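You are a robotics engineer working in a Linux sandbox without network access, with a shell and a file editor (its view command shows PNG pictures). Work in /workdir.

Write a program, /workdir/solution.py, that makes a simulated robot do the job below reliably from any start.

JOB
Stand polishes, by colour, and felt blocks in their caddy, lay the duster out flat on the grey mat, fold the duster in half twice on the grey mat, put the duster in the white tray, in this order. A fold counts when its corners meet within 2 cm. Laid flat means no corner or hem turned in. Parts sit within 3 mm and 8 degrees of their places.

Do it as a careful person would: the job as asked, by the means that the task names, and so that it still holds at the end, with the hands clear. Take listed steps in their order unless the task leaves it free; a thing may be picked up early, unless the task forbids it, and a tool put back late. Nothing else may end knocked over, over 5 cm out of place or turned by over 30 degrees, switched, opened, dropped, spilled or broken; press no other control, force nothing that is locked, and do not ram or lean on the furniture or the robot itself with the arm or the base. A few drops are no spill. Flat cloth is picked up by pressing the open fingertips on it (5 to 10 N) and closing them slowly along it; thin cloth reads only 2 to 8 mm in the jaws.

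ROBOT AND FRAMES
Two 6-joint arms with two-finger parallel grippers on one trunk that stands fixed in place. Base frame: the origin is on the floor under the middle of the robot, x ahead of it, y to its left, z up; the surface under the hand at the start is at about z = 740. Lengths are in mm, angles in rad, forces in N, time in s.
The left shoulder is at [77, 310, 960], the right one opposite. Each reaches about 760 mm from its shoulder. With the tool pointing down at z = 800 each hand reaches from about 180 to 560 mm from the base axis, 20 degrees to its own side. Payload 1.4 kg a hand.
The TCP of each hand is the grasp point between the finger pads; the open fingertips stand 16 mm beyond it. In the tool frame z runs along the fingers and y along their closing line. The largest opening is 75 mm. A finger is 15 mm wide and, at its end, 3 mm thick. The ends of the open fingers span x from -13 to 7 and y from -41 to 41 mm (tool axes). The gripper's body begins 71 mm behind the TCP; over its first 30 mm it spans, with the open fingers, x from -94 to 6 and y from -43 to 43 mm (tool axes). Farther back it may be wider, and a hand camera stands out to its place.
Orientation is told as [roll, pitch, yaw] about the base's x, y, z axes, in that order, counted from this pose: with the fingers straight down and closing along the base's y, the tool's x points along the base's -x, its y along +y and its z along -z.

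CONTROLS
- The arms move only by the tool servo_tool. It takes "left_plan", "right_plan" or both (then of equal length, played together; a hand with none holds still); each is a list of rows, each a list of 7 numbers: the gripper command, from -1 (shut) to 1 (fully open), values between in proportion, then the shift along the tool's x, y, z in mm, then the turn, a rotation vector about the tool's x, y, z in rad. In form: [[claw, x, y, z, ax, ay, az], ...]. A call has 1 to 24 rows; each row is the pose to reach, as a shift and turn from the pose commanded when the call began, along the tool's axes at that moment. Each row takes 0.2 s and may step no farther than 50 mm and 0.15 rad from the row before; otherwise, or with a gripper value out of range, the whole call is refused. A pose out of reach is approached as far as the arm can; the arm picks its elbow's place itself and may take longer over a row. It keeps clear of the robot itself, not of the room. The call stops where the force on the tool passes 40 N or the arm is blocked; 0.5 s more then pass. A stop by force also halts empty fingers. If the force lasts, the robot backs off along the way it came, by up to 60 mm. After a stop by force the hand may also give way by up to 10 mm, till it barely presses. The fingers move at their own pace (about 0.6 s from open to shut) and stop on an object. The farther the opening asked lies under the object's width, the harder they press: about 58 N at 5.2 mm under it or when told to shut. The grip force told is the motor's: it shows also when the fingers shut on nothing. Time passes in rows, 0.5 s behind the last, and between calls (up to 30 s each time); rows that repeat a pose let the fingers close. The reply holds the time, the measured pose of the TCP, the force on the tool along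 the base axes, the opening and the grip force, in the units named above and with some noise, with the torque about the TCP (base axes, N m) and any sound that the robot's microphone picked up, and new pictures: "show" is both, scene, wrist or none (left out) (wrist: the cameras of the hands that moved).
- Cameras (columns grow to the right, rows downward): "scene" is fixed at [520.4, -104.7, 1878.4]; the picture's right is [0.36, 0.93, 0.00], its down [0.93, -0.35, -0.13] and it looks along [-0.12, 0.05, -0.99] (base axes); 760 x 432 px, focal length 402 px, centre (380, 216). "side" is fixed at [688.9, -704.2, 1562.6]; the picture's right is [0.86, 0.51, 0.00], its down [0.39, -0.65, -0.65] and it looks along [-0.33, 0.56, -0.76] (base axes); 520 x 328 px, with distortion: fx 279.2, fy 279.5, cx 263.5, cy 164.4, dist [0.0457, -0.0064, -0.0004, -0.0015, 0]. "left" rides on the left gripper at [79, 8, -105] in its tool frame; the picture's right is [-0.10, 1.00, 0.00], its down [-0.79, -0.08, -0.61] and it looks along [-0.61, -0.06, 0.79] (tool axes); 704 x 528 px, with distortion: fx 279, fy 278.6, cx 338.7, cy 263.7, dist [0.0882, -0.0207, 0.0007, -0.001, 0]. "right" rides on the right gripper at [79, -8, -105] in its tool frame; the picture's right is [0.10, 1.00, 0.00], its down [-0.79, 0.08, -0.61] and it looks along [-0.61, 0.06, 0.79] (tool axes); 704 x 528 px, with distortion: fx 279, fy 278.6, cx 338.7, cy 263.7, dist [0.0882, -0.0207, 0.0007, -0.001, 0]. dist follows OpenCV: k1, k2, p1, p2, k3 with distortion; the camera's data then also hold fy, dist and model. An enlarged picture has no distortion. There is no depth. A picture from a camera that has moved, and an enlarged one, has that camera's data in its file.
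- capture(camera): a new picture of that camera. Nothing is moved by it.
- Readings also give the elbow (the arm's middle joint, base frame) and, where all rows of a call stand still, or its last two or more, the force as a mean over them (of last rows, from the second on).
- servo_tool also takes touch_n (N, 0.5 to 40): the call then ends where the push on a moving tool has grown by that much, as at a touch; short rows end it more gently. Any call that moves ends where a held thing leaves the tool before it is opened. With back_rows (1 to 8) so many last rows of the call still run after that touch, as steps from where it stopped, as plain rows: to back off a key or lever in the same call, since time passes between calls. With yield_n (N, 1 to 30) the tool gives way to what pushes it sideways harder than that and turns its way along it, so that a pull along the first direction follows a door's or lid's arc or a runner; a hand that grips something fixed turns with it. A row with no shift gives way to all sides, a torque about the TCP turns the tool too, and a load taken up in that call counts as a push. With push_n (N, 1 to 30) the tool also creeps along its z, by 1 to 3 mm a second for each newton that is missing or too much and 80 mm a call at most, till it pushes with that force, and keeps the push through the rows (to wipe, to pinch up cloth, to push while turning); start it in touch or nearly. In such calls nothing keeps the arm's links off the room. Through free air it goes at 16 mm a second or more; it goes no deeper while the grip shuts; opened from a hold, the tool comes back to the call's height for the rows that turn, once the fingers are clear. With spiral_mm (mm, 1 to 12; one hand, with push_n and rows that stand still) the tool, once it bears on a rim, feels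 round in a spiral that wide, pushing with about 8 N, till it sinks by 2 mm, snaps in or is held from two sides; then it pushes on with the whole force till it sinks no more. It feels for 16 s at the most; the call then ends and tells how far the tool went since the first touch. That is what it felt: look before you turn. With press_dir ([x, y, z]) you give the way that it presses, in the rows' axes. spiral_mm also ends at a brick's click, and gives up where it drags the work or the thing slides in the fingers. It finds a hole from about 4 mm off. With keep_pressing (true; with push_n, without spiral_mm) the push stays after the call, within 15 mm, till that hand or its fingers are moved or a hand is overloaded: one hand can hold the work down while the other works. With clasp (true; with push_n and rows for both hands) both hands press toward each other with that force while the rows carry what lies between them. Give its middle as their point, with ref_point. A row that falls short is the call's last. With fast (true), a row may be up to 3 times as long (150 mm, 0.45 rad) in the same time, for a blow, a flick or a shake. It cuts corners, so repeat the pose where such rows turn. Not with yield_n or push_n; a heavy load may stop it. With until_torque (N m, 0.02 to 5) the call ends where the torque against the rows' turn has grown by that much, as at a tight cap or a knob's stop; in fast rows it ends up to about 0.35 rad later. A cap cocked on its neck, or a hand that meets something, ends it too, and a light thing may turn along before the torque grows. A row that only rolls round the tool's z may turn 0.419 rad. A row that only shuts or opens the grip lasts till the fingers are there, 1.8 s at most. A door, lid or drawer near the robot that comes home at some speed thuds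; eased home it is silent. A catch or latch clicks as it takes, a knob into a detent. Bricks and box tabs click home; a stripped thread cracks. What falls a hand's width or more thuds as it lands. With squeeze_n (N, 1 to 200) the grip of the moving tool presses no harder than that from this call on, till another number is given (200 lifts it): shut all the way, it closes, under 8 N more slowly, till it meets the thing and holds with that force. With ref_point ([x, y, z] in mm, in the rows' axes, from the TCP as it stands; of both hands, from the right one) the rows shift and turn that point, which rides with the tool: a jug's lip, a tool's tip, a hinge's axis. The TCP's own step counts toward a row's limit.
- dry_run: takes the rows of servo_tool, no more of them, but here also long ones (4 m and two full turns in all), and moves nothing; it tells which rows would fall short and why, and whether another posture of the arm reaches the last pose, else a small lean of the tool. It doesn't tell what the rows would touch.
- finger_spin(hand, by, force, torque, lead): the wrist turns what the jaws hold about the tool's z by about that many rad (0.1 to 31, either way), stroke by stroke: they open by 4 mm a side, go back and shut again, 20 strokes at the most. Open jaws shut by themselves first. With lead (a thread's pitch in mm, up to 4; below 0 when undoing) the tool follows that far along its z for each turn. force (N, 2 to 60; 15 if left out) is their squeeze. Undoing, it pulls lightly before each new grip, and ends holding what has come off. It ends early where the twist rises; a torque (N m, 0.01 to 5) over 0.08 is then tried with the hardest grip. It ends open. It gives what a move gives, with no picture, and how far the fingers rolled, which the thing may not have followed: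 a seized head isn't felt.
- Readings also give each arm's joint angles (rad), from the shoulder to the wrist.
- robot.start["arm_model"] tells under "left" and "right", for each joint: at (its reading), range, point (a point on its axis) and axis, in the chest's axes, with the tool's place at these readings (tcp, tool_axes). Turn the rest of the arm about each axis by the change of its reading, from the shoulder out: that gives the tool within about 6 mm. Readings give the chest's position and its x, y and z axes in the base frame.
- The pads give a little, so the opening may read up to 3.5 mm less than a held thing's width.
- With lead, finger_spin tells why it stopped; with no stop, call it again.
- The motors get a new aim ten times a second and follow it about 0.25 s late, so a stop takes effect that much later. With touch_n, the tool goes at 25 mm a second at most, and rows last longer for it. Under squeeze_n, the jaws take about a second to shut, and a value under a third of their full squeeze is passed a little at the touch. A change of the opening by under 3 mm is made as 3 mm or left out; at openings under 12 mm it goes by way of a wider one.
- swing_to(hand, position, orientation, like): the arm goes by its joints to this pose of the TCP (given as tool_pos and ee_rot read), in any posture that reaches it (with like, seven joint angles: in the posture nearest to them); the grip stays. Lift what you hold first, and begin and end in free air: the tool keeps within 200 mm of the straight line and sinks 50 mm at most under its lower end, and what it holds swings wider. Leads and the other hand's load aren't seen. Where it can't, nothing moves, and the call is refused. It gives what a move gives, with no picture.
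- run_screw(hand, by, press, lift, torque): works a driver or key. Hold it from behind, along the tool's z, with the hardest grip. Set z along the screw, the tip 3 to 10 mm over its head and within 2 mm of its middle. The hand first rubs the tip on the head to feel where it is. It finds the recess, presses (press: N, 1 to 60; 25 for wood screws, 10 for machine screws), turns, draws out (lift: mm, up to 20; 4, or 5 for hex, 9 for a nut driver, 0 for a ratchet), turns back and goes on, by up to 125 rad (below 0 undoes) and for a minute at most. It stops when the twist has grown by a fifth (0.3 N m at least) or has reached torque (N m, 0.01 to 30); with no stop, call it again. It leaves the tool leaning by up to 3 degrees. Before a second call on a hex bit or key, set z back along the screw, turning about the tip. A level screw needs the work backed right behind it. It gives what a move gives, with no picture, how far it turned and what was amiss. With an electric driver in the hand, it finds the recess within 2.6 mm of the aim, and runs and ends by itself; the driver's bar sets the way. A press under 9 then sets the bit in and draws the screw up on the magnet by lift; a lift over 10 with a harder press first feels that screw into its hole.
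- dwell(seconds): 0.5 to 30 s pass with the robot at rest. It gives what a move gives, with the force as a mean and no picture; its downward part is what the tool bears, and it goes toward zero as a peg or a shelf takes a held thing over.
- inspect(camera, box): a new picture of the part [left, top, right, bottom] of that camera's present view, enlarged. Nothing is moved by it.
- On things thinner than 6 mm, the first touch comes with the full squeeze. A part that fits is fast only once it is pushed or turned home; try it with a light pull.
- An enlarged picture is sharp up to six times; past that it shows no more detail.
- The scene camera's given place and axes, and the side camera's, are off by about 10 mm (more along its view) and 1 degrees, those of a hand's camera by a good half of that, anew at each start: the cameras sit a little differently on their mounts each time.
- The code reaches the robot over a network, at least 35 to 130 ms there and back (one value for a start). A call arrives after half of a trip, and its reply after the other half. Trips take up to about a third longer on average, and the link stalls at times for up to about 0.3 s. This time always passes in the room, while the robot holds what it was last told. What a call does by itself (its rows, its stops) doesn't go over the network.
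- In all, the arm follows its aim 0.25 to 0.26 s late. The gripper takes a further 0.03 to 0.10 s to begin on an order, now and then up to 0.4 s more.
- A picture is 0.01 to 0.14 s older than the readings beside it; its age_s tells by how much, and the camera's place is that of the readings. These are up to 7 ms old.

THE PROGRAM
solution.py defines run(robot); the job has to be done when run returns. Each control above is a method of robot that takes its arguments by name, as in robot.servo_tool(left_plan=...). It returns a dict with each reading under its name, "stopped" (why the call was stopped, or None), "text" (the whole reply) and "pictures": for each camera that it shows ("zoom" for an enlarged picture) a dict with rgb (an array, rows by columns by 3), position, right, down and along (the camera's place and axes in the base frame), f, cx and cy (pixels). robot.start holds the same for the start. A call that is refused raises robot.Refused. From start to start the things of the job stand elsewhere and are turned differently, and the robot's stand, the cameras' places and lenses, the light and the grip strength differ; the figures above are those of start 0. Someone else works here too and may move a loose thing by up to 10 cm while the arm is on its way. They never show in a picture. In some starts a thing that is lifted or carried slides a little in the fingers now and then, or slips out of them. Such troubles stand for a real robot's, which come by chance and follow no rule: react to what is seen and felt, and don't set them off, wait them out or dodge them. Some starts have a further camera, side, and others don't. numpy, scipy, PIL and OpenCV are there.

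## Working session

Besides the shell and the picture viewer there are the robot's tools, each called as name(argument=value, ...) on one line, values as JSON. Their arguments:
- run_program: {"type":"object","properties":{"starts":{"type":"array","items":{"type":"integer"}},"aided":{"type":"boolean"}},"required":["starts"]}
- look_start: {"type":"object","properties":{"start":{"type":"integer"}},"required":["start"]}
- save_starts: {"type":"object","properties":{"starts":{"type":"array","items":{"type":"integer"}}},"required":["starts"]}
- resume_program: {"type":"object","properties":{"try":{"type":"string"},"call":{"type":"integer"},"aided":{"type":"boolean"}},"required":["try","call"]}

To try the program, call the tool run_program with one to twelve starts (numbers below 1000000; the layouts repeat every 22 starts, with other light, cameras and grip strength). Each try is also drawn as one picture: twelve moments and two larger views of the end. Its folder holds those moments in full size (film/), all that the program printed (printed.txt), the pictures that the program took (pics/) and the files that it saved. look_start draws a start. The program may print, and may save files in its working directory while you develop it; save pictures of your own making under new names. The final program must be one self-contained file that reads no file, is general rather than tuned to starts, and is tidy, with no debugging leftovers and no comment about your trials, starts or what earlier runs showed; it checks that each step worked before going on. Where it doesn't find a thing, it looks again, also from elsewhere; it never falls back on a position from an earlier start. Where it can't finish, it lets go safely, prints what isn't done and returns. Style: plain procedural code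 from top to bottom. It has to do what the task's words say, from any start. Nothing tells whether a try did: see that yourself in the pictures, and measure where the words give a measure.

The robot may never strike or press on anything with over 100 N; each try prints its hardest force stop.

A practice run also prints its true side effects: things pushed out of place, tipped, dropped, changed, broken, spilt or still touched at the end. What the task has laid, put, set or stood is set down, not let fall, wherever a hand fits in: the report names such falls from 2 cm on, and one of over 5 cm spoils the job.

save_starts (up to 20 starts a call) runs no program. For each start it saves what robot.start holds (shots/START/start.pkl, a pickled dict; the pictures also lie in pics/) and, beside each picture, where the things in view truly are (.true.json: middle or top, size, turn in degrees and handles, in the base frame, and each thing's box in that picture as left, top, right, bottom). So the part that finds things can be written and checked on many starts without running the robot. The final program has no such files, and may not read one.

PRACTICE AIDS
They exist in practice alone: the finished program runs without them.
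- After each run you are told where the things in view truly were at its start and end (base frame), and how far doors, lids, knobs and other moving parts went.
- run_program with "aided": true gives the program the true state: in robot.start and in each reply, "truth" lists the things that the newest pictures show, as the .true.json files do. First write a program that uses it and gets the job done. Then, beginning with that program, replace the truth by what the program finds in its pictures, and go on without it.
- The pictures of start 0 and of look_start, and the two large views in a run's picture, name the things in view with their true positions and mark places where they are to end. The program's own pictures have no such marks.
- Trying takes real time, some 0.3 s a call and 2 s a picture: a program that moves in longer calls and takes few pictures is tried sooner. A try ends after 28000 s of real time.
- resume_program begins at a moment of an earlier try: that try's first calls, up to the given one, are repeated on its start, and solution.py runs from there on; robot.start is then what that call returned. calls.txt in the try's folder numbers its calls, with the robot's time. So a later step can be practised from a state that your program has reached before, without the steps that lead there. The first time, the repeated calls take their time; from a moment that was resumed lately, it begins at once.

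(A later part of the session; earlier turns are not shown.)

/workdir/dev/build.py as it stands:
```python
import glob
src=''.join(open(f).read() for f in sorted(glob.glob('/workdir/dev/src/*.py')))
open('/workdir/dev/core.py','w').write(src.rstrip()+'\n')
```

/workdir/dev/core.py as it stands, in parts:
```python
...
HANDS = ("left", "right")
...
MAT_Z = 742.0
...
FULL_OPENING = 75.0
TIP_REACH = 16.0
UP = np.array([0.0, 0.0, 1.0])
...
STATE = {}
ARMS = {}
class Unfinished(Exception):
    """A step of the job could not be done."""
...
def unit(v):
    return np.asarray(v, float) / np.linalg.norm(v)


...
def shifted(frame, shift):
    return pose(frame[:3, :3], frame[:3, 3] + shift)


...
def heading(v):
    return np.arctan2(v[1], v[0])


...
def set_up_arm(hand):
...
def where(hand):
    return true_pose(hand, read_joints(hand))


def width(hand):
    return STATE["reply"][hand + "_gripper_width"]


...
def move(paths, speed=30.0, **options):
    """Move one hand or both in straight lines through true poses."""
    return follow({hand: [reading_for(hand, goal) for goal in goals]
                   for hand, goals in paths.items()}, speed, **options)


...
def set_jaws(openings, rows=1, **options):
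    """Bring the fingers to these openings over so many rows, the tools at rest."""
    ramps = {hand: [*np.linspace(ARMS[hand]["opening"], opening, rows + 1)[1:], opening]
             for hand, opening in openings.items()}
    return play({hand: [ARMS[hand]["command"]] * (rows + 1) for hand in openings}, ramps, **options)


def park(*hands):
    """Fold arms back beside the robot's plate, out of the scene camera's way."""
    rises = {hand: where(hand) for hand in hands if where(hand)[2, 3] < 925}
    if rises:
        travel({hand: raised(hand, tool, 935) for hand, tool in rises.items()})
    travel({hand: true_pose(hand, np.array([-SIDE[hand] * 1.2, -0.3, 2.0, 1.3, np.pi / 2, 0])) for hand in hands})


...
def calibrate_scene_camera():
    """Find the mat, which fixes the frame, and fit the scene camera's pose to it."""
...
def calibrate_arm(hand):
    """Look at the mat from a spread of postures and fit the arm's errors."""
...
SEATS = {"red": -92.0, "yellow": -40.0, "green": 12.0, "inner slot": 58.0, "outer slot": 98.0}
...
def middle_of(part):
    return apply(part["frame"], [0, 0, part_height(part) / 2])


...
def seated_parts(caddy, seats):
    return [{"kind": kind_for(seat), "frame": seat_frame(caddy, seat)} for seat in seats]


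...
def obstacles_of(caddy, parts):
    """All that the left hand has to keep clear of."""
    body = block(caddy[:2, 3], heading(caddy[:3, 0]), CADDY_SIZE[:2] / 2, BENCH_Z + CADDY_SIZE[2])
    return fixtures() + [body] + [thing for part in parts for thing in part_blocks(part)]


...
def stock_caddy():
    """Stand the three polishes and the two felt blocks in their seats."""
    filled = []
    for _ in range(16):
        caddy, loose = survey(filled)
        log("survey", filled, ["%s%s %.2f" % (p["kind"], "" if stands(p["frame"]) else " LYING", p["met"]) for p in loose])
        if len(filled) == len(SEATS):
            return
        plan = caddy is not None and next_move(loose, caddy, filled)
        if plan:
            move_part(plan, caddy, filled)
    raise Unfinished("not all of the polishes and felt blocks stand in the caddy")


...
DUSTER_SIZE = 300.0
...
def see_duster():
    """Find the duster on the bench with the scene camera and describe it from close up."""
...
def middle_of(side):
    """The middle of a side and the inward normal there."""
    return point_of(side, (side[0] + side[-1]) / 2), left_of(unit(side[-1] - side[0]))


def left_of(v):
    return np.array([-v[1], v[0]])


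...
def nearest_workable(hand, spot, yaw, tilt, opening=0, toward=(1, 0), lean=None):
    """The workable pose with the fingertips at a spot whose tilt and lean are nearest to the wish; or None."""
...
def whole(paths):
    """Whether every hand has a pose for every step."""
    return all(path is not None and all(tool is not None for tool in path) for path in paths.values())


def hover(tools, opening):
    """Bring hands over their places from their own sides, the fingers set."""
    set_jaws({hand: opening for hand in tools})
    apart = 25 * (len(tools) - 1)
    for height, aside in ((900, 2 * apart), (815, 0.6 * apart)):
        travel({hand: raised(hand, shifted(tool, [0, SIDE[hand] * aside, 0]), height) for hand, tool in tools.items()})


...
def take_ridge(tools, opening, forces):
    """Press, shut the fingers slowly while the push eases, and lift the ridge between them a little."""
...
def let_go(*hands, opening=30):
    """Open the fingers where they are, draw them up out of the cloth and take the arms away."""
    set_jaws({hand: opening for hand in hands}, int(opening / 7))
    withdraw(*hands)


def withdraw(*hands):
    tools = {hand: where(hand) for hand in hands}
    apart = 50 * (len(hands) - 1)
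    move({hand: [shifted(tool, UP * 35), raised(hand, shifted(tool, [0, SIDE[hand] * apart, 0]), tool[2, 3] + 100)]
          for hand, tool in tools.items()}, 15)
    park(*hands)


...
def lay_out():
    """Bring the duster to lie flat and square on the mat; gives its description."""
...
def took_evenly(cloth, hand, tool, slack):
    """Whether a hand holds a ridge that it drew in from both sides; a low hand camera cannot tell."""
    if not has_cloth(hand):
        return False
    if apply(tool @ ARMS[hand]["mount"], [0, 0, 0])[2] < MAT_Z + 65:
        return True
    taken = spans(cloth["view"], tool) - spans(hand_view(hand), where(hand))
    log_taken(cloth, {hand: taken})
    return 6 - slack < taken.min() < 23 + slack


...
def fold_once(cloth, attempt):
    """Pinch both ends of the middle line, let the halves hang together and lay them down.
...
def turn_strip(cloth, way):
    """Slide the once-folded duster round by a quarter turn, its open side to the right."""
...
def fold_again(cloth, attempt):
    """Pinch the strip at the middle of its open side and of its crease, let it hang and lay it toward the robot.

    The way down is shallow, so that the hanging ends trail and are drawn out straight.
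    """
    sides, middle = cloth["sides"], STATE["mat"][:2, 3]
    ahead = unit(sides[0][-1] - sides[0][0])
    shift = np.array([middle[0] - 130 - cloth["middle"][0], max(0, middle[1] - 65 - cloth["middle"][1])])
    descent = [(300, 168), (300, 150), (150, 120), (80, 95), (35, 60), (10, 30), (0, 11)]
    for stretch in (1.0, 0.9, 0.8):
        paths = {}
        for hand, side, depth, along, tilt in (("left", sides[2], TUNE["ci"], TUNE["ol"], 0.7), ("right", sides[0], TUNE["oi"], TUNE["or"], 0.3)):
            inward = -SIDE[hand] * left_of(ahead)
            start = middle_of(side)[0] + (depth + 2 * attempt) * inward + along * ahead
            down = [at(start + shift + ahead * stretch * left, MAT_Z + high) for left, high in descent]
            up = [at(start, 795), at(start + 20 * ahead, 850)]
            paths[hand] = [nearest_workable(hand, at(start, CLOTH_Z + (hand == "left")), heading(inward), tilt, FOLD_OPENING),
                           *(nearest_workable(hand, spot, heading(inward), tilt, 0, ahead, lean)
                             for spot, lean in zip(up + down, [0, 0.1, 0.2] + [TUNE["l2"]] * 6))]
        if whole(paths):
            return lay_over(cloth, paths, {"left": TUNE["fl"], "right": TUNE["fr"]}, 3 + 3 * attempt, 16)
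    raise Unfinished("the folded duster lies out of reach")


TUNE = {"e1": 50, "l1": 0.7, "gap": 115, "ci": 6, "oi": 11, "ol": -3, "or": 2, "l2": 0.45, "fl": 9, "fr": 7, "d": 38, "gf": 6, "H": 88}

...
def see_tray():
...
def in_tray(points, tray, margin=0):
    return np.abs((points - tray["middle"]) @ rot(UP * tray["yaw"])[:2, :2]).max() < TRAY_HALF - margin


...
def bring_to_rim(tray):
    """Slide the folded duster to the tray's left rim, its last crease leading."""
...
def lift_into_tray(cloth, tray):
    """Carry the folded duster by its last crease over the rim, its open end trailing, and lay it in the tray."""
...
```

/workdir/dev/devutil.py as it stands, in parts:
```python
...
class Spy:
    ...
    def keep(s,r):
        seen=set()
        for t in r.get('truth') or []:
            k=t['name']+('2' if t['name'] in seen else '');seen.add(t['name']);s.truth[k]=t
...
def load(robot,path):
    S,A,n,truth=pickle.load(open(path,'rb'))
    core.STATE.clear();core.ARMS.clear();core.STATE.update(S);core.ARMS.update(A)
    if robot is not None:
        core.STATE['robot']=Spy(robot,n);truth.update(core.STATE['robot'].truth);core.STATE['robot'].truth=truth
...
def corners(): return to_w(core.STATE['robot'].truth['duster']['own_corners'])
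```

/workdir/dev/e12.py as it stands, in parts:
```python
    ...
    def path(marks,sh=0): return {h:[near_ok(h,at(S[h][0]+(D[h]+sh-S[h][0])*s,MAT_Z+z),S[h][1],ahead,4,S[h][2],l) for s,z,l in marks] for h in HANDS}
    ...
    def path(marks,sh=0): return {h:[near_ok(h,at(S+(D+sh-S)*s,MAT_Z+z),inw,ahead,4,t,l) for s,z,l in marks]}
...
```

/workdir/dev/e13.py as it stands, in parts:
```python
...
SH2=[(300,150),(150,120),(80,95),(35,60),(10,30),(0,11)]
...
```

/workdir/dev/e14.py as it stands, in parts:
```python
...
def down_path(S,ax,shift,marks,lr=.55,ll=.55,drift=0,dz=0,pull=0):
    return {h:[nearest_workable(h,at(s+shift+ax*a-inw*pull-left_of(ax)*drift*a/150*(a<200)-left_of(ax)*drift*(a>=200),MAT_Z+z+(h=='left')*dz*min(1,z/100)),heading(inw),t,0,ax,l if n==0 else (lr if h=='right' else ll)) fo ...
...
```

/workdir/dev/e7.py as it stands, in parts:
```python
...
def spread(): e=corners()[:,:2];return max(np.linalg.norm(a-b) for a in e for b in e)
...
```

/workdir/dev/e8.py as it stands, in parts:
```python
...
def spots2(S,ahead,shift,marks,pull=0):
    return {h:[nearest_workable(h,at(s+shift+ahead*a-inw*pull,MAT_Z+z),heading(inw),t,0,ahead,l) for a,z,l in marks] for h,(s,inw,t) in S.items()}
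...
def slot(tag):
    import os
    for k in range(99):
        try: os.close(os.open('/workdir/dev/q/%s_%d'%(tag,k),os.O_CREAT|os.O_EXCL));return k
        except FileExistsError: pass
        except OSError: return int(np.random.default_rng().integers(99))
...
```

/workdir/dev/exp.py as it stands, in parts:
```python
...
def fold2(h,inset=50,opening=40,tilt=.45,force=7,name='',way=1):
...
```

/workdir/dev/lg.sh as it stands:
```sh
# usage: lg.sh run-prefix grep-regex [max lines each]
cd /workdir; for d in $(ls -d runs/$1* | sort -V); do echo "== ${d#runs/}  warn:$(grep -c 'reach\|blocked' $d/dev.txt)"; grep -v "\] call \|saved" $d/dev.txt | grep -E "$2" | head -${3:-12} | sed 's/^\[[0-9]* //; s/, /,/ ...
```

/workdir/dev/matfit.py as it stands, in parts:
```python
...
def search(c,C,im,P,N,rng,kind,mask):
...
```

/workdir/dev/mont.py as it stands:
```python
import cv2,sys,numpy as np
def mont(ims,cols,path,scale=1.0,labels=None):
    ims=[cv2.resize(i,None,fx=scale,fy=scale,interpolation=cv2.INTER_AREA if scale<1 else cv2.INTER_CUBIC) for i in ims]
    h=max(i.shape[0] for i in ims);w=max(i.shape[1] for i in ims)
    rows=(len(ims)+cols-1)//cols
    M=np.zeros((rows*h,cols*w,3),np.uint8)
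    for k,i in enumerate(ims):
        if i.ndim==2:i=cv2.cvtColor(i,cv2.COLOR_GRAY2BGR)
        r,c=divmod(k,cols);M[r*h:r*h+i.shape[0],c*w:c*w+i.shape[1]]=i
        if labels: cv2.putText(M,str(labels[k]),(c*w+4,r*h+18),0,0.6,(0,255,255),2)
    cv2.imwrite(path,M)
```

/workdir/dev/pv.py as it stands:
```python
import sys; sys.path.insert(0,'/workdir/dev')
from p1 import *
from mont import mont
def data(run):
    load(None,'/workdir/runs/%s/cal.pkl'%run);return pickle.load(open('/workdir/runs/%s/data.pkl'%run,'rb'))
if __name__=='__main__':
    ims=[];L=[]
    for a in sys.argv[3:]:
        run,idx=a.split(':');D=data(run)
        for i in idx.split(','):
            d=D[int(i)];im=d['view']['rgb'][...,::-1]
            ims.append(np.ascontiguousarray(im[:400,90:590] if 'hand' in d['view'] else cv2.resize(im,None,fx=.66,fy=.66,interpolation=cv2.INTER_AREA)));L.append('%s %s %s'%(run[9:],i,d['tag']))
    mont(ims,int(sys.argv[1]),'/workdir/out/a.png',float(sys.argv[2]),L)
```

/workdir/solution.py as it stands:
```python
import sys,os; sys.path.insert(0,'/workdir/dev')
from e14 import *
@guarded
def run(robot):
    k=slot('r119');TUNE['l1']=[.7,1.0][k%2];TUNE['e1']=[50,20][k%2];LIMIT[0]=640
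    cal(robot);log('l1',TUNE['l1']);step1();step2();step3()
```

```bash
cd /workdir/dev; grep -hoE "^(def [a-z_0-9]+|[A-Z_]+ =)" src/*.py | sort | uniq -d; grep -n "middle_of" src/5*.py src/6*.py | cut -c1-150; sed -n '/^def seat_of/,/^def kind_for/p' src/*.py | head -30;  sed -n '/^def next_move/,$p' src/62*.py; grep -n "^SEATS" -A3 src/*.py | cut -c1-190; sed -n 1,30p src/64*.py
```

```text
def middle_of
def turning_path
src/58_parts_models.py:23:def middle_of(part):
src/60_parts_survey.py:148:            if score > 1.0 and all(np.linalg.norm(middle_of(part) - middle_of(other)) > 38 for _, other in felts):
src/62_parts_planning.py:14:    frame, middle = part["frame"], middle_of(part)
src/62_parts_planning.py:102:    rise = UP * (middle_of(part)[2] - hull_points(part)[:, 2].min())
src/64_parts_handling.py:43:                        and all(np.linalg.norm(middle_of(part) - middle_of(other)) > 25 for other in loose)):
def seat_of(part, caddy):
    """The seat that a part stands in, if it is one meant for it."""
    return next((seat for seat in SEATS if kind_for(seat) == part["kind"] and part["frame"][2, 2] > 0.98
                 and np.linalg.norm(part["frame"][:3, 3] - seat_frame(caddy, seat)[:3, 3]) < 8), None)


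def find_parts(view, filled):
    """The caddy, and the parts that a view from above shows besides those in the filled seats."""
    classes = colour_classes(view)
    caddy = find_caddy(view, classes)
    if caddy is None:
        return None, []
    wanted = [kind_for(seat) for seat in SEATS if seat not in filled]
    bottles = [part for part in (find_bottle(view, classes, colour, caddy) for colour in COLOURS if colour in wanted) if part]
    others = bottles + seated_parts(caddy, filled)
    return caddy, bottles + find_felts(view, classes, caddy, others, wanted.count("felt"))


# ---------------------------------------------------------------- planning how to move a part

UPRIGHT_TILTS = (0.4, 0.5, 0.3, 0.6, 0.2, 0.7, 0.1, 0.8, 0.0, -0.15, -0.3)
# Angles between the fingers and a toppled part: to stand it up, and only to turn it.
RIGHTING_TILTS = (-0.8, 1.05, -0.9, 1.15)
LYING_TILTS = (-1.2, 1.9, -0.9, 2.2, -1.5, 1.6, -1.9, 1.25)
TAKE_PLAY = 16.0
PUT_PLAY = 7.0
HOVER = 45.0


def part_blocks(part):
def next_move(loose, caddy, filled):
    """Choose the next move: the low felt blocks go before the bottles, and the bottle beside them last."""
    free_seats = [seat for seat in SEATS if seat not in filled]
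    for kind in ("felt", "yellow", "red", "green"):
        moves = []
        for rank, part in itertools.product((0, 1), (part for part in loose if part["kind"] == kind)):
            others = [other for other in loose if other is not part] + seated_parts(caddy, filled)
            obstacles = obstacles_of(caddy, others)
            for seat, goal in goals_for(part, caddy, free_seats, obstacles)[rank]:
                plan = plan_move(part, goal, obstacles)
                if plan and plan["merit"] > 1:
                    return dict(plan, seat=seat, others=others)
                moves += [dict(plan, seat=seat, others=others)] if plan else []
        if moves:
            return max(moves, key=lambda plan: plan["merit"])
    return None


def turning_path(hand, start, end):
    """Poses in a straight line whose heading turns the way that the wrist can."""
    twists = [wrapped(yaw_of(tool) - bearing_to(hand, tool[:3, 3])) for tool in (start, end)]
    swing = twists[1] - twists[0] + wrapped(bearing_to(hand, end[:3, 3]) - bearing_to(hand, start[:3, 3]))
    unswung = nudged(end, np.r_[0, 0, 0, -UP * swing])
    turn = np.linalg.norm(gap(start, unswung)[3:])
    count = int(max(np.linalg.norm(end[:3, 3] - start[:3, 3]) / 15, abs(swing) / 0.1, turn / 0.1, 1))
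    return [nudged(blend(start, unswung, share), np.r_[0, 0, 0, UP * swing * share])
            for share in np.linspace(0, 1, count + 1)[1:]]


def route(hand, start, end, balls, obstacles):
    """The lowest way up, across and down that stays in reach and clear of obstacles; failing that, the roomiest."""
    obstacles, ways = obstacles + [bench_block()], []
    slack = [max(0, 11 - room(balls, tool, obstacles)) for tool in (start, end)]
    for height in max(start[2, 3], end[2, 3]) + np.arange(0, 181, 15):
        first, last = raised(hand, start, height), raised(hand, end, height)
        across = [raised(hand, tool, height) for tool in turning_path(hand, first, last)[2:-1:3]]
        path = [start, first, *across, last, end]
        extras = [slack[0], *[0] * (len(across) + 1), slack[1]]
        ways.append((min(room(balls, blend(a, b, share), obstacles) + extra for a, b, extra in zip(path, path[1:], extras)
                         for share in np.linspace(0, 1, int(rows_between(a, b, 12)) + 2)), path[1:]))
        if ways[-1][0] > 9:
            break
    return max(ways, key=lambda way: way[0])[1]


src/58_parts_models.py:16:SEATS = {"red": -92.0, "yellow": -40.0, "green": 12.0, "inner slot": 58.0, "outer slot": 98.0}
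src/58_parts_models.py-17-
src/58_parts_models.py-18-
src/58_parts_models.py-19-def part_height(part):
# ---------------------------------------------------------------- standing the parts in the caddy

# How far a part leans, across its width and its depth, as it enters its seat.
FULL_LEAN = np.array([0.25, 0.16])


def bring(tool, speed=12.0, within=0.8):
    """Put the left hand exactly at a nearby pose."""
    move({"left": [tool]}, speed)
    settle({"left": reading_for("left", tool)}, within)


def fly(tool, balls, obstacles, speed=30.0):
    """Take the left hand, and what it holds, over the obstacles to a pose."""
    if where("left")[0, 3] < 200:
        travel({"left": raised("left", tool, 940)})
    move({"left": route("left", where("left"), tool, balls, obstacles)}, speed)
    settle({"left": reading_for("left", tool)}, 1.5, 2)


def overviews():
    """Views of the parts' side of the bench: from the scene camera, then from the left hand's."""
    park("left")
    yield scene_view(*parts_area(), 835)
    for aside in (330, 480, 180):
        place = at([290, STATE["mat"][1, 3] + aside], 960)
        travel({"left": raised("left", tool_pose(place, bearing_to("left", place) / 2, -0.2), place[2])})
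        yield hand_view("left")
```

```bash
cd /workdir/dev; sed -i 's/middle_of(/centre_of(/g' src/58*.py src/6*.py; sed -i 's/turning_path(/swinging_path(/g' src/6*.py; grep -n "middle_of\|turning_path" p1.py pv.py | head -3; grep -A8 "def run" /workdir/runs/114_start1/solution.py | cut -c1-600; grep -B6 "def run" /workdir/runs/114_start1/solution.py | cut -c1-600; python3 - <<'E'
import re,glob,numpy as np,ast
np.set_printoptions(precision=0,suppress=True,linewidth=200)
for f in sorted(glob.glob('/workdir/runs/114*/dev.txt')):
    t=open(f).read();out=[]
    for m in re.finditer(r'\] D (\S+) (\[\[.*\]\]) max (\d+)',t):
        e=np.array(ast.literal_eval(m[2]));r=(e-e[0])[1:]
        out.append('%s %s %s'%(m[1],' '.join('%d,%d'%tuple(x) for x in r),m[3]))
    print(f.split('/')[-2][4:],re.findall(r'TK (.*)',t)[-1][:70]);print('   ',' | '.join(out))
E
```

```text
def run(robot):
    k=slot('r114');cal(robot);LIMIT[0]=760
    step1()
    a,b=[(.3,.8),(.8,.3)][k%2]
    lab6([('sh2 %.1f'%l,-130,L3(SH2,l),16) for l in (a,a,b,b)])
import sys,os; sys.path.insert(0,'/workdir/dev')
from e13 import *
@guarded
def run(robot):
start1 3.9 ('r', [9, 16], 3.3, [133, 136, -134, -132])
    
start11 3.0 ('r', [10, 15], 3.2, [130, 136, -136, -134])
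    
start12 3.0 ('r', [10, 18], 3.3, [133, 137, -133, -132])
    
start13 2.1 ('r', [6, 17], 2.9, [130, 136, -136, -134])
    
start15 1.6 ('r', [7, 16], 4.3, [132, 138, -137, -129])
    
start17 2.1 ('r', [8, 15], 2.2, [130, 131, -138, -135])
    
start2 2.2 ('r', [8, 17], 3.5, [128, 135, -139, -132])
    
start4 1.7 ('r', [11, 14], 4.3, [131, 135, -135, -133])
    
start5 2.2 ('r', [11, 21], 3.1, [131, 134, -133, -129])
    
start9 2.9 ('r', [11, 18], 3.4, [130, 136, -131, -132])
    
```

```bash
cd /workdir/dev; python3 - <<'E'
import re,glob,numpy as np,ast
for f in sorted(glob.glob('/workdir/runs/11[47]*/dev.txt')):
    t=open(f).read();out=[]
    for m in re.finditer(r'\] D (.*?) (\[\[.*\]\]) max (\d+)',t):
        e=np.array(ast.literal_eval(m[2]));r=(e-e[0])[1:]
        out.append('%s: %s =%s'%(m[1].replace('sh2 ',''),' '.join('%d,%d'%tuple(x) for x in r),m[3]))
    if out: print(f.split('/')[-2].replace('start',''),' | '.join(out),re.findall(r'F2.*(max \d+)',t))
E
grep -B3 -A8 "def run" /workdir/runs/117_start0/solution.py | cut -c1-400 | tail -7
```

```text
114_1 0.8: -7,-13 6,5 -3,0 =22 | 0.8: -7,-12 3,6 -5,-1 =21 | 0.3: -8,-10 4,4 -2,1 =19 | 0.3: -7,-10 4,3 -2,0 =17 ['max 18']
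114_11 0.8: -5,-12 8,8 -2,3 =23 | 0.8: -3,-11 5,7 -4,0 =20 | 0.3: -5,-11 6,6 -1,1 =20 | 0.3: -5,-11 6,6 -2,1 =20 ['max 19']
114_12 0.3: -10,-15 2,10 -3,3 =29 | 0.3: -7,-13 3,13 -5,1 =28 | 0.8: -4,-12 0,21 -9,8 =33 | 0.8: -5,-12 1,21 -9,9 =34 ['max 34']
114_13 0.3: -8,-9 4,-9 -2,-10 =12 | 0.3: -6,-7 5,-5 -3,-9 =11 | 0.8: -2,-6 5,-8 -4,-11 =12 | 0.8: -12,-12 3,-3 -6,-3 =17 ['max 17']
114_15 0.8: -1,-14 4,-1 -7,-13 =16 | 0.8: -4,-12 -3,0 -16,-13 =21 | 0.3: -9,-14 6,-6 -3,-17 =18 | 0.3: -11,-16 6,-6 -3,-18 =20 ['max 21']
114_17 0.8: -11,-10 4,8 -16,-8 =25 | 0.8: -12,-11 3,15 -17,-4 =29 | 0.3: -15,-15 4,11 -11,-4 =32 | 0.3: -14,-14 5,11 -9,-5 =31 ['max 31']
114_2 0.3: -7,-9 10,-9 -3,-12 =17 | 0.3: -6,-9 10,-2 -4,-6 =17 | 0.8: -3,-7 7,1 -13,-6 =21 | 0.8: -6,-9 9,2 -14,-10 =26 ['max 25']
114_4 0.3: -15,-16 4,-10 -3,-10 =22 | 0.3: -9,-10 5,-7 -4,-6 =15 | 0.8: -7,-8 4,-4 -7,-5 =12 | 0.8: -8,-10 3,-2 -9,-4 =14 ['max 14']
114_5 0.8: -24,-24 1,-4 -7,-3 =34 | 0.8: -18,-18 3,0 -8,-2 =28 | 0.3: -25,-24 5,-3 -5,-3 =36 | 0.3: -27,-24 4,0 -6,1 =39 ['max 41']
114_9 0.3: -12,-23 3,-5 -2,-8 =26 | 0.3: -10,-23 4,-3 -1,-6 =24 | 0.8: -4,-16 5,3 -1,0 =21 | 0.8: -5,-16 6,5 0,1 =24 ['max 24']
117_0 base: -4,-10 9,20 -8,16 =33 | dl: -5,-10 6,15 -14,8 =27 | drift: -5,-10 6,21 -12,15 =33 | dz: -8,-9 6,19 -15,14 =31 | pull: -4,-9 4,20 -15,14 =30 ['max 29']
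117_10 pull: -5,-6 4,-3 -14,-12 =20 | base: -5,-3 3,1 -16,-9 =21 | dl: -3,3 2,-4 -19,-14 =24 | drift: -4,0 2,1 -16,-7 =20 | dz: -1,8 3,2 -11,-2 =14 ['max 13']
117_14 base: -32,-29 3,6 -6,-5 =50 | dl: -24,-26 4,7 -8,-6 =43 | drift: -25,-26 3,11 -6,-2 =47 | dz: -28,-32 -2,9 -7,-5 =49 | pull: -28,-29 5,7 -6,-5 =49 ['max 49']
117_15 dl: -6,-3 2,4 -5,4 =11 | drift: -7,-6 5,6 -2,3 =17 | dz: -6,1 3,8 -4,5 =11 | pull: -7,-5 5,6 -5,2 =16 | base: -7,-5 5,5 -5,1 =16 ['max 17']
117_16 drift: -5,-10 4,14 -2,17 =27 | dz: -5,-8 3,12 -2,25 =33 | pull: -5,-9 6,17 -1,21 =30 | base: -4,-9 7,17 -1,21 =30 | dl: -5,-9 3,11 -4,16 =25 ['max 24']
117_18 pull: 16,18 33,32 11,9 =46 | base: 14,14 34,31 14,11 =46 | dl: 8,15 33,27 12,4 =42 | drift: 12,13 35,29 16,9 =45 | dz: 10,17 32,22 15,3 =39 ['max 39']
117_6 dl: -4,-11 3,15 0,27 =38 | drift: -5,-10 3,18 2,33 =43 | dz: -3,-6 1,18 2,40 =46 | pull: -5,-10 2,18 2,35 =45 | base: -5,-9 3,19 1,34 =43 ['max 42']
117_8 dz: -5,-12 2,35 1,32 =47 | pull: -3,-9 7,39 5,33 =50 | base: -4,-9 8,39 6,34 =50 | dl: -4,-9 6,36 5,30 =46 []
from e14 import *
@guarded
def run(robot):
    k=slot('r117');LIMIT[0]=620
    V=[('base',{}),('dl',dict(lr=.8,ll=.2)),('drift',dict(drift=-30)),('dz',dict(dz=20)),('pull',dict(pull=4))]
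    V=V[k%5:]+V[:k%5]
    cal(robot);oi=[12,18][k%2];log('oi',oi);step1();lab7(V,oi=oi,ci=4.5,r2=2.5,l2=2.5)
```

```bash
cd /workdir/dev; cat > wv.py <<'E'
import sys,glob,cv2,numpy as np
ims=[]
for r in sys.argv[1:]:
    a,b=r.split('_')[:2];k=int((r.split('_')+['-1'])[2]);d=glob.glob('/workdir/runs/%s_start%s'%(a,b))[0]
    f=sorted(glob.glob(d+'/pics/*right.png'),key=lambda f:int(f.split('/')[-1].split('_')[0]))[k]
    im=cv2.imread(f)[190:400,170:520];cv2.putText(im,r,(4,18),0,.6,(255,255,255),2);ims.append(im)
while len(ims)%4: ims.append(ims[0]*0)
cv2.imwrite('/workdir/out/a.png',np.vstack([np.hstack(ims[i:i+4]) for i in range(0,len(ims),4)]))
E
python3 wv.py 114_5 114_17 116_9 116_11 114_9 114_12 114_1 114_11 114_4 114_13 116_4 116_5
```

```text
(no output)
```

View /workdir/out/a.png

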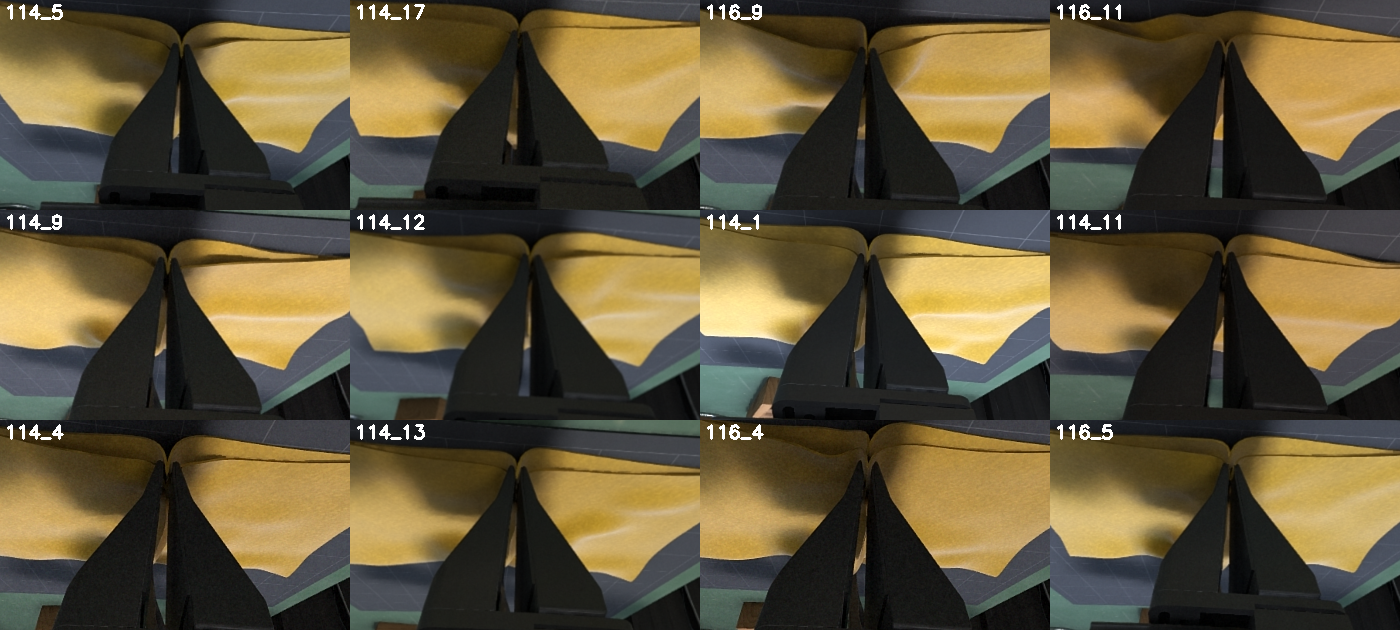

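```bash
cd /workdir/runs; for d in $(grep -l "lab[234](" */solution.py | sed 's/_start.*//' | uniq); do echo "== $d: $(grep -h -B2 -A0 'lab[234](' ${d}_*/solution.py | head -4 | tr -s ' ' | cut -c1-330 | tr '\n' ' ')"; done | cut -c1-700
```

```text
== 073: def run(robot):  load(robot,'/workdir/runs/071_start9/turned.pkl');LIMIT[0]=600  lab2() 
== 074: def run(robot):  load(robot,'/workdir/runs/071_start9/turned.pkl');LIMIT[0]=700  lab3([(.3,.3,0,1),(1.2,.3,0,1),(1.2,1.2,0,0),(.8,.3,0,0),(1.2,.3,30,0),(.3,.3,30,0),(1.2,.6,15,0)]) 
== 084:  cal(robot);LIMIT[0]=1100;step1()  V=[(.3,.3,30,0),(.8,.3,30,10),(.8,.3,0,10),(1.1,.4,30,0),(.5,.3,50,10)]  lab4([V[i] for i in rng.permutation(5)[:3]],op=(36,44,54)[k%3],opl=44,oi=(7,13)[k//3%2]) -- 
```

```bash
cd /workdir/dev; python3 - <<'E'
import re
p='src/64_parts_handling.py';s=open(p).read()
s=s.replace("""        if len(filled) == len(SEATS):
            return
""","""        if len(filled) == len(SEATS):
            STATE["standing"] = obstacles_of(caddy, seated_parts(caddy, filled))
            return
""");open(p,'w').write(s)
p='src/80_folding.py';s=open(p).read()
s=s.replace("return 6 - slack < taken.min() < 23 + slack","return 5 - slack < taken.min() and taken.max() < 26 + slack")
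s=s.replace('[0, 0.1, 0.2] + [TUNE["l2"]] * 6','[0, 0.1, 0.2] + [last_lean] * 6')
s=s.replace('''        for hand, side, depth, along, tilt in (("left", sides[2], TUNE["ci"], TUNE["ol"], 0.7), ("right", sides[0], TUNE["oi"], TUNE["or"], 0.3)):''','''        for hand, side, depth, along, tilt, last_lean in (("left", sides[2], TUNE["ci"], TUNE["ol"], 0.7, TUNE["ll"]),
                                                          ("right", sides[0], TUNE["oi"], TUNE["or"], 0.3, TUNE["lr"])):''')
s=s.replace('"ol": -3, "or": 2, "l2": 0.45','"ol": -1.5, "or": 1, "ll": 0.2, "lr": 0.8')
s=s.replace('''

TUNE =''','''

def is_folded(cloth, length, breadth):
    """Whether the outline is a well filled rectangle of about this size."""
    size = np.sort(cv2.minAreaRect(cloth["outline"].astype(np.float32))[1])[::-1]
    return np.abs(size - [length, breadth]).max() < 28 and cloth["area"] > 0.8 * size.prod()


def make_first_fold():
    """Lay the duster out and fold it in half; a poor pinch is undone, and the duster smoothed again."""
    for attempt in range(8):
        cloth = lay_out()
        way = fold_once(cloth, attempt)
        if way:
            cloth = see_duster()
            if not is_folded(cloth, DUSTER_SIZE, DUSTER_SIZE / 2):
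                raise Unfinished("the first fold is askew")
            return turn_strip(cloth, way)
    raise Unfinished("the hands get no even hold of the duster")


def make_second_fold():
    for attempt in range(4):
        if fold_again(see_duster(), attempt):
            if not is_folded(see_duster(), DUSTER_SIZE / 2, DUSTER_SIZE / 2):
                raise Unfinished("the second fold is askew")
            return
    raise Unfinished("the hands get no even hold of the folded duster")


TUNE =''')
open(p,'w').write(s)
open('src/85_tray.py','a').write('''

def put_in_tray():
    for _ in range(4):
        tray = see_tray()
        lift_into_tray(bring_to_rim(tray), tray)
        cloth = see_duster()
        if in_tray(cloth["middle"], tray):
            if not (in_tray(cloth["outline"], see_tray()) and is_folded(cloth, DUSTER_SIZE / 2, DUSTER_SIZE / 2)):
                raise Unfinished("the duster does not lie neatly in the tray")
            return
    raise Unfinished("the hand gets no hold of the folded duster")
''')
open('src/90_run.py','w').write('''

# ---------------------------------------------------------------- the job

def calibrate():
    for hand in HANDS:
        set_up_arm(hand)
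    park(*HANDS)
    calibrate_scene_camera()
    for hand in HANDS:
        calibrate_arm(hand)


def let_go_safely():
    """Lower whatever a hand still holds till it touches, open the fingers and fold the arms back."""
    for hand in HANDS:
        if 1 < width(hand) < 70 and ARMS[hand]["opening"] < width(hand):
            tool = where(hand)
            move({hand: [shifted(tool, UP * (MAT_Z + TIP_REACH + 8 - tool[2, 3]))]}, 8, touch_n=10)
            set_jaws({hand: min(width(hand) + 20, FULL_OPENING)}, 4)
            withdraw(hand)
    park(*HANDS)


def run(robot):
    STATE.clear()
    STATE.update(robot=robot, reply=robot.start)
    steps = [("find the mat", calibrate),
             ("stand the polishes and felt blocks in the caddy", stock_caddy),
             ("lay the duster out and fold it in half", make_first_fold),
             ("fold it in half again", make_second_fold),
             ("put it in the tray", put_in_tray)]
    for done, (_, step) in enumerate(steps):
        try:
            step()
        except (Unfinished, robot.Refused) as trouble:
            print(f"Stopped: {trouble}. Not done: {'; '.join(name for name, _ in steps[done:])}.")
            let_go_safely()
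            return
    print("Done: the caddy is stocked and the duster lies in the tray, folded twice.")
''')
E
cat > mk.py <<'E'
import re,subprocess,ast
subprocess.run(['python3','/workdir/dev/build.py'])
s=open('/workdir/dev/core.py').read()
s=''.join(l for l in s.splitlines(True) if not re.match(r'\s*log(_(?!colours)\w+)?\(',l))
m=re.search(r'\n\nTUNE = (\{.*\})\n',s)
if m:
    T=ast.literal_eval(m[1]);s=s.replace(m[0],'');s=re.sub(r'TUNE\["(\w+)"\]',lambda k:repr(T[k[1]]),s)
compile(s,'solution.py','exec');open('/workdir/solution.py','w').write(s);open('/workdir/dev/final.py','w').write(s)
import builtins
t=ast.parse(s);defs=[n.name for n in t.body if isinstance(n,ast.FunctionDef)]+[x.id for n in t.body if isinstance(n,ast.Assign) for x in n.targets if isinstance(x,ast.Name)]
loads=[n.id for n in ast.walk(t) if isinstance(n,ast.Name) and isinstance(n.ctx,ast.Load)]
bound={n.id for n in ast.walk(t) if isinstance(n,ast.Name) and isinstance(n.ctx,ast.Store)}|{n.arg for n in ast.walk(t) if isinstance(n,ast.arg)}|{n.name for n in ast.walk(t) if isinstance(n,(ast.FunctionDef,ast.ClassDef,ast.ExceptHandler))}|{(a.asname or a.name) for n in ast.walk(t) if isinstance(n,(ast.Import,ast.ImportFrom)) for a in n.names}
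print(len(s.splitlines()),'lines; dup',{d for d in defs if defs.count(d)>1},'unused',[d for d in defs if d not in loads and d!='run'],'undefined',set(loads)-bound-set(dir(builtins)))
E
python3 mk.py
```

```text
2135 lines; dup set() unused [] undefined set()
```

run_program(starts=[104,109])

```text
start 104: the program ran to its end; ended at 729 s after 399 calls; force stops 0; side effects: none; picture: runs/120_start104/film.png
truly, at the start (base frame, mm): polish caddy middle [532.0, 384.0, 757.0], turned -87.0 degrees; coarse polish middle [416.0, 338.0, 786.0], turned 100.0 degrees; medium polish middle [412.0, 267.0, 786.0], turned 71.0 degrees; fine polish middle [465.0, 550.0, 786.0], turned 46.0 degrees; felt block middle [344.0, 400.0, 772.0], turned -5.0 degrees; felt block middle [249.0, 352.0, 772.0], turned 44.0 degrees; duster middle [346.0, -309.0, 741.0], its own corners [[185.0, -161.0, 726.0], [198.0, -463.0, 741.0], [502.0, -451.0, 741.0], [484.0, -150.0, 746.0]], 100% lying open; grey mat top [425.0, 20.0, 742.0], turned -90.0 degrees; white tray top [610.0, -291.0, 744.0], turned -83.0 degrees
truly, at the end (base frame, mm): polish caddy middle [532.0, 384.0, 757.0], turned -87.0 degrees; coarse polish middle [527.0, 474.0, 794.0], turned 177.0 degrees; medium polish middle [530.0, 423.0, 794.0], turned 89.0 degrees; fine polish middle [533.0, 371.0, 794.0], turned -56.0 degrees; felt block middle [535.0, 324.0, 780.0], turned 93.0 degrees; felt block middle [537.0, 286.0, 780.0], turned -87.0 degrees; duster middle [603.0, -282.0, 750.0], its own corners [[660.0, -200.0, 745.0], [660.0, -208.0, 750.0], [657.0, -194.0, 748.0], [658.0, -195.0, 746.0]], 27% lying open; grey mat top [425.0, 20.0, 742.0], turned -90.0 degrees; white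 tray top [610.0, -291.0, 744.0], turned -83.0 degrees
Done: the caddy is stocked and the duster lies in the tray, folded twice.

start 109: the program ran to its end; ended at 721 s after 386 calls; force stops 0; side effects: none; picture: runs/120_start109/film.png
truly, at the start (base frame, mm): polish caddy middle [594.0, 418.0, 757.0], turned -104.0 degrees; coarse polish middle [464.0, 419.0, 786.0], turned 169.0 degrees; medium polish middle [420.0, 329.0, 786.0], turned 76.0 degrees; fine polish middle [451.0, 487.0, 786.0], turned 2.0 degrees; felt block middle [331.0, 392.0, 772.0], turned 52.0 degrees; felt block middle [325.0, 323.0, 772.0], turned 74.0 degrees; duster middle [389.0, -311.0, 741.0], its own corners [[238.0, -152.0, 730.0], [238.0, -452.0, 721.0], [534.0, -463.0, 741.0], [536.0, -165.0, 753.0]], 100% lying open; grey mat top [475.0, 70.0, 742.0], turned -90.0 degrees; white tray top [662.0, -274.0, 744.0], turned -72.0 degrees; tray middle [662.0, -274.0, 752.0], turned -72.0 degrees
truly, at the end (base frame, mm): polish caddy middle [594.0, 418.0, 757.0], turned -105.0 degrees; coarse polish middle [617.0, 506.0, 794.0], turned -145.0 degrees; medium polish middle [603.0, 456.0, 794.0], turned 92.0 degrees; fine polish middle [590.0, 405.0, 794.0], turned 33.0 degrees; felt block middle [578.0, 361.0, 780.0], turned 75.0 degrees; felt block middle [569.0, 322.0, 780.0], turned 75.0 degrees; duster middle [645.0, -271.0, 750.0], its own corners [[679.0, -164.0, 745.0], [665.0, -185.0, 751.0], [663.0, -176.0, 749.0], [671.0, -168.0, 748.0]], 28% lying open; grey mat top [475.0, 70.0, 742.0], turned -90.0 degrees; white tray top [662.0, -274.0, 744.0], turned -72.0 degrees
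Stopped: the duster does not lie neatly in the tray. Not done: put it in the tray.
```

```bash
cd /workdir; cp solution.py /workdir/dev/fallback1.py; python3 - <<'E'
import cv2,glob,numpy as np
ims=[]
for r in ('120_start104','120_start109'):
    f=sorted(glob.glob('/workdir/runs/%s/pics/*zoom.png'%r),key=lambda f:int(f.split('/')[-1].split('_')[0]))
    for g in (f[-8],f[-4],f[-2]):
        im=cv2.imread(g);ims.append(cv2.resize(im,(300,300)))
cv2.imwrite('out/a.png',np.vstack([np.hstack(ims[:3]),np.hstack(ims[3:])]))
E
```

```text
(no output)
```

View /workdir/out/a.png

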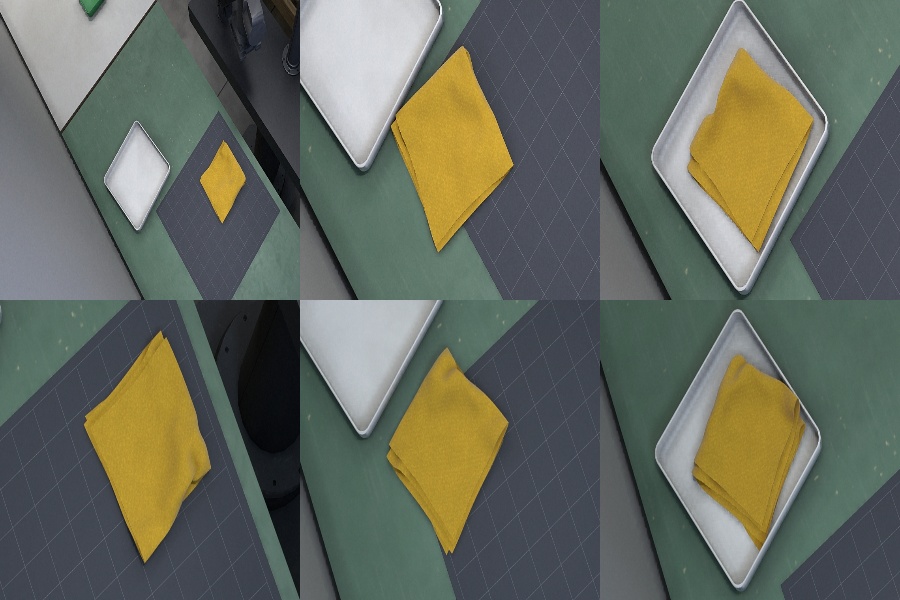

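```bash
cd /workdir/dev; cat > e15.py <<'E'
from e14 import *
def rel3(A,e=None):
    e=(tb() if e is None else e)[IX][:,:2];return ' '.join('%d,%d'%tuple(x) for x in I((e-e[0])[1:]@A))+' =%.0f'%spread()
def strip():
    d=see_duster();c0=corners()[IX][:,:2];ax=unit(d['sides'][0][-1]-d['sides'][0][0]);A=np.array([ax,left_of(ax)]).T;REC['A']=A
    return d,ax,A,I(np.array([c0[1]-c0[0],c0[3]-c0[2]])@A)
def holds(d,ax,ci=6,oi=11,ol=-1.5,o_r=1,tr=.3):
    S={h:(middle_of(s)[0]+dep*-SIDE[h]*left_of(ax)+al*ax,-SIDE[h]*left_of(ax),t) for h,s,dep,al,t in (('left',d['sides'][2],ci,ol,.7),('right',d['sides'][0],oi,o_r,tr))}
    return S,{h:nearest_workable(h,at(s,CLOTH_Z+(h=='left')),heading(i),t,46) for h,(s,i,t) in S.items()}
def lays(d,S,ax,A,variants):
    move(spots2(S,ax,np.zeros(2),[(0,53,0),(20,108,.1)]),12)
    for n,(name,endx,marks,v) in enumerate(variants):
        shift=np.array([STATE['mat'][0,3]+endx-d['middle'][0],max(0,STATE['mat'][1,3]-65-d['middle'][1])])
        for k in (1,.9,.8):
            P=down_path(S,ax,shift,[(marks[0][0]*k,168,.2),*[(a*k,z,0) for a,z in marks]],**v)
            if whole(P): break
        else: log('unreach',name);continue
        move({h:p[:2] for h,p in P.items()},16);move({h:p[2:] for h,p in P.items()},16)
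        log('D',name,rel3(A),'lean',[round(float(where(h)[:2,2]@ax),1) for h in HANDS])
        if n<len(variants)-1: move(spots2(S,ax,shift,[(40,70,.2),(110,140,.2)]),16)
    W=width('left'),width('right');let_go(*HANDS);d=see_duster();log('F2',rel3(A,corners()),'W',W);keep('fold2',d)
LOW=lambda z,run=50:[(310,150),(180,120),(run+65,90),(run+25,55),(run,z+4),(0,z),(0,11)]
E
cat > ../solution.py <<'E'
import sys,os; sys.path.insert(0,'/workdir/dev')
from e15 import *
@guarded
def run(robot):
    k=slot('r121');load(robot,'/workdir/runs/096_start%d/turned.pkl'%[10,8][k]);LIMIT[0]=750
    d,ax,A,t=strip();log('TB0',t);S,G=holds(d,ax);hover(G,46);take_ridge(G,46,{'left':9,'right':7})
    B=dict(lr=.8,ll=.2);C=dict(lr=.4,ll=.4)
    lays(d,S,ax,A,[('low12',-140,LOW(12),C),('base',-130,SH2,C),('low25',-140,LOW(25),C),('low12dl',-140,LOW(12),B),('dl',-130,SH2,B),('low7',-140,LOW(7),C)])
E
python3 -c "import e15"
```

```text
(no output)
```

resume_program(try="096_start10", call=135, aided=true)

```text
start 10: the program ran to its end; ended at 355 s after 45 calls; force stops 0; side effects: none; picture: runs/121_start10/film.png
truly, at the start (base frame, mm): polish caddy middle [523.0, 510.0, 757.0], turned 108.0 degrees; coarse polish middle [406.0, 521.0, 786.0], turned -124.0 degrees; medium polish middle [302.0, 413.0, 786.0], turned 31.0 degrees; fine polish middle [270.0, 577.0, 786.0], turned -176.0 degrees; felt block middle [363.0, 642.0, 772.0], turned 42.0 degrees; felt block middle [380.0, 422.0, 772.0], turned -103.0 degrees; duster middle [345.0, -246.0, 741.0], its own corners [[189.0, -90.0, 735.0], [191.0, -389.0, 735.0], [493.0, -395.0, 741.0], [492.0, -95.0, 742.0]], 100% lying open; grey mat top [425.0, 170.0, 742.0], turned -90.0 degrees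; white tray top [604.0, -192.0, 744.0], turned -94.0 degrees; tray middle [604.0, -192.0, 752.0], turned -94.0 degrees
truly, at the end (base frame, mm): polish caddy middle [523.0, 510.0, 757.0], turned 108.0 degrees; coarse polish middle [406.0, 521.0, 786.0], turned -124.0 degrees; medium polish middle [302.0, 413.0, 786.0], turned 31.0 degrees; fine polish middle [270.0, 577.0, 786.0], turned -176.0 degrees; felt block middle [363.0, 642.0, 772.0], turned 42.0 degrees; felt block middle [380.0, 422.0, 772.0], turned -103.0 degrees; duster middle [348.0, 103.0, 748.0], its own corners [[395.0, 11.0, 743.0], [417.0, 37.0, 747.0], [429.0, 37.0, 745.0], [424.0, 32.0, 743.0]], 28% lying open; grey mat top [425.0, 170.0, 742.0], turned -90.0 degrees; white tray top [604.0, -192.0, 744.0], turned -94.0 degrees
```

```bash
cd /workdir/dev; sh lg.sh 121 . 14 | cut -c1-150
```

```text
== 121_start10  warn:0
235] TB0 [[-4,-4],[-4,0]]
268] D low12 -29,-26 7,-1 -3,-1 =44 lean [0.2,0.3]
282] D base -22,-18 6,2 -5,2 =34 lean [0.2,0.3]
297] D low25 -21,-15 6,3 -5,4 =32 lean [0.2,0.3]
311] D low12dl -22,-19 5,1 -10,1 =33 lean [0.2,0.3]
326] D dl -27,-20 5,1 -11,0 =38 lean [0.2,0.3]
341] D low7 -28,-23 5,5 -8,4 =43 lean [0.2,0.3]
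354] F2 -28,-22 5,5 -7,5 =43 W (1.7,2.2)
```

```bash
cd /workdir; ls runs/121_start10/pics runs/121_start10/film | tr '\n' ' ' | cut -c1-900; python3 - <<'E'
import cv2,glob,numpy as np
a=cv2.imread(glob.glob('/workdir/runs/121_start10/s*fold2.png')[0]);b=cv2.imread(glob.glob('/workdir/runs/114_start5/s*fold2.png')[0]);c=cv2.imread(glob.glob('/workdir/runs/114_start9/s*fold2.png')[0])
cv2.imwrite('out/a.png',np.hstack([cv2.resize(x,(450,450),interpolation=cv2.INTER_CUBIC) for x in (a,b,c)]))
E
```

```text
runs/121_start10/film: 00_235s.png 01_236s.png 02_250s.png 03_268s.png 04_268s.png 05_282s.png 06_297s.png 07_311s.png 08_326s.png 09_341s.png 10_355s.png 11_355s.png  runs/121_start10/pics: 165_zoom.json 165_zoom.png 166_scene.json 166_scene.png 167_zoom.json 167_zoom.png 182_scene.json 182_scene.png 186_scene.json 186_scene.png 191_scene.json 191_scene.png 195_scene.json 195_scene.png 200_scene.json 200_scene.png 205_scene.json 205_scene.png 211_scene.json 211_scene.png 212_zoom.json 212_zoom.png 
```

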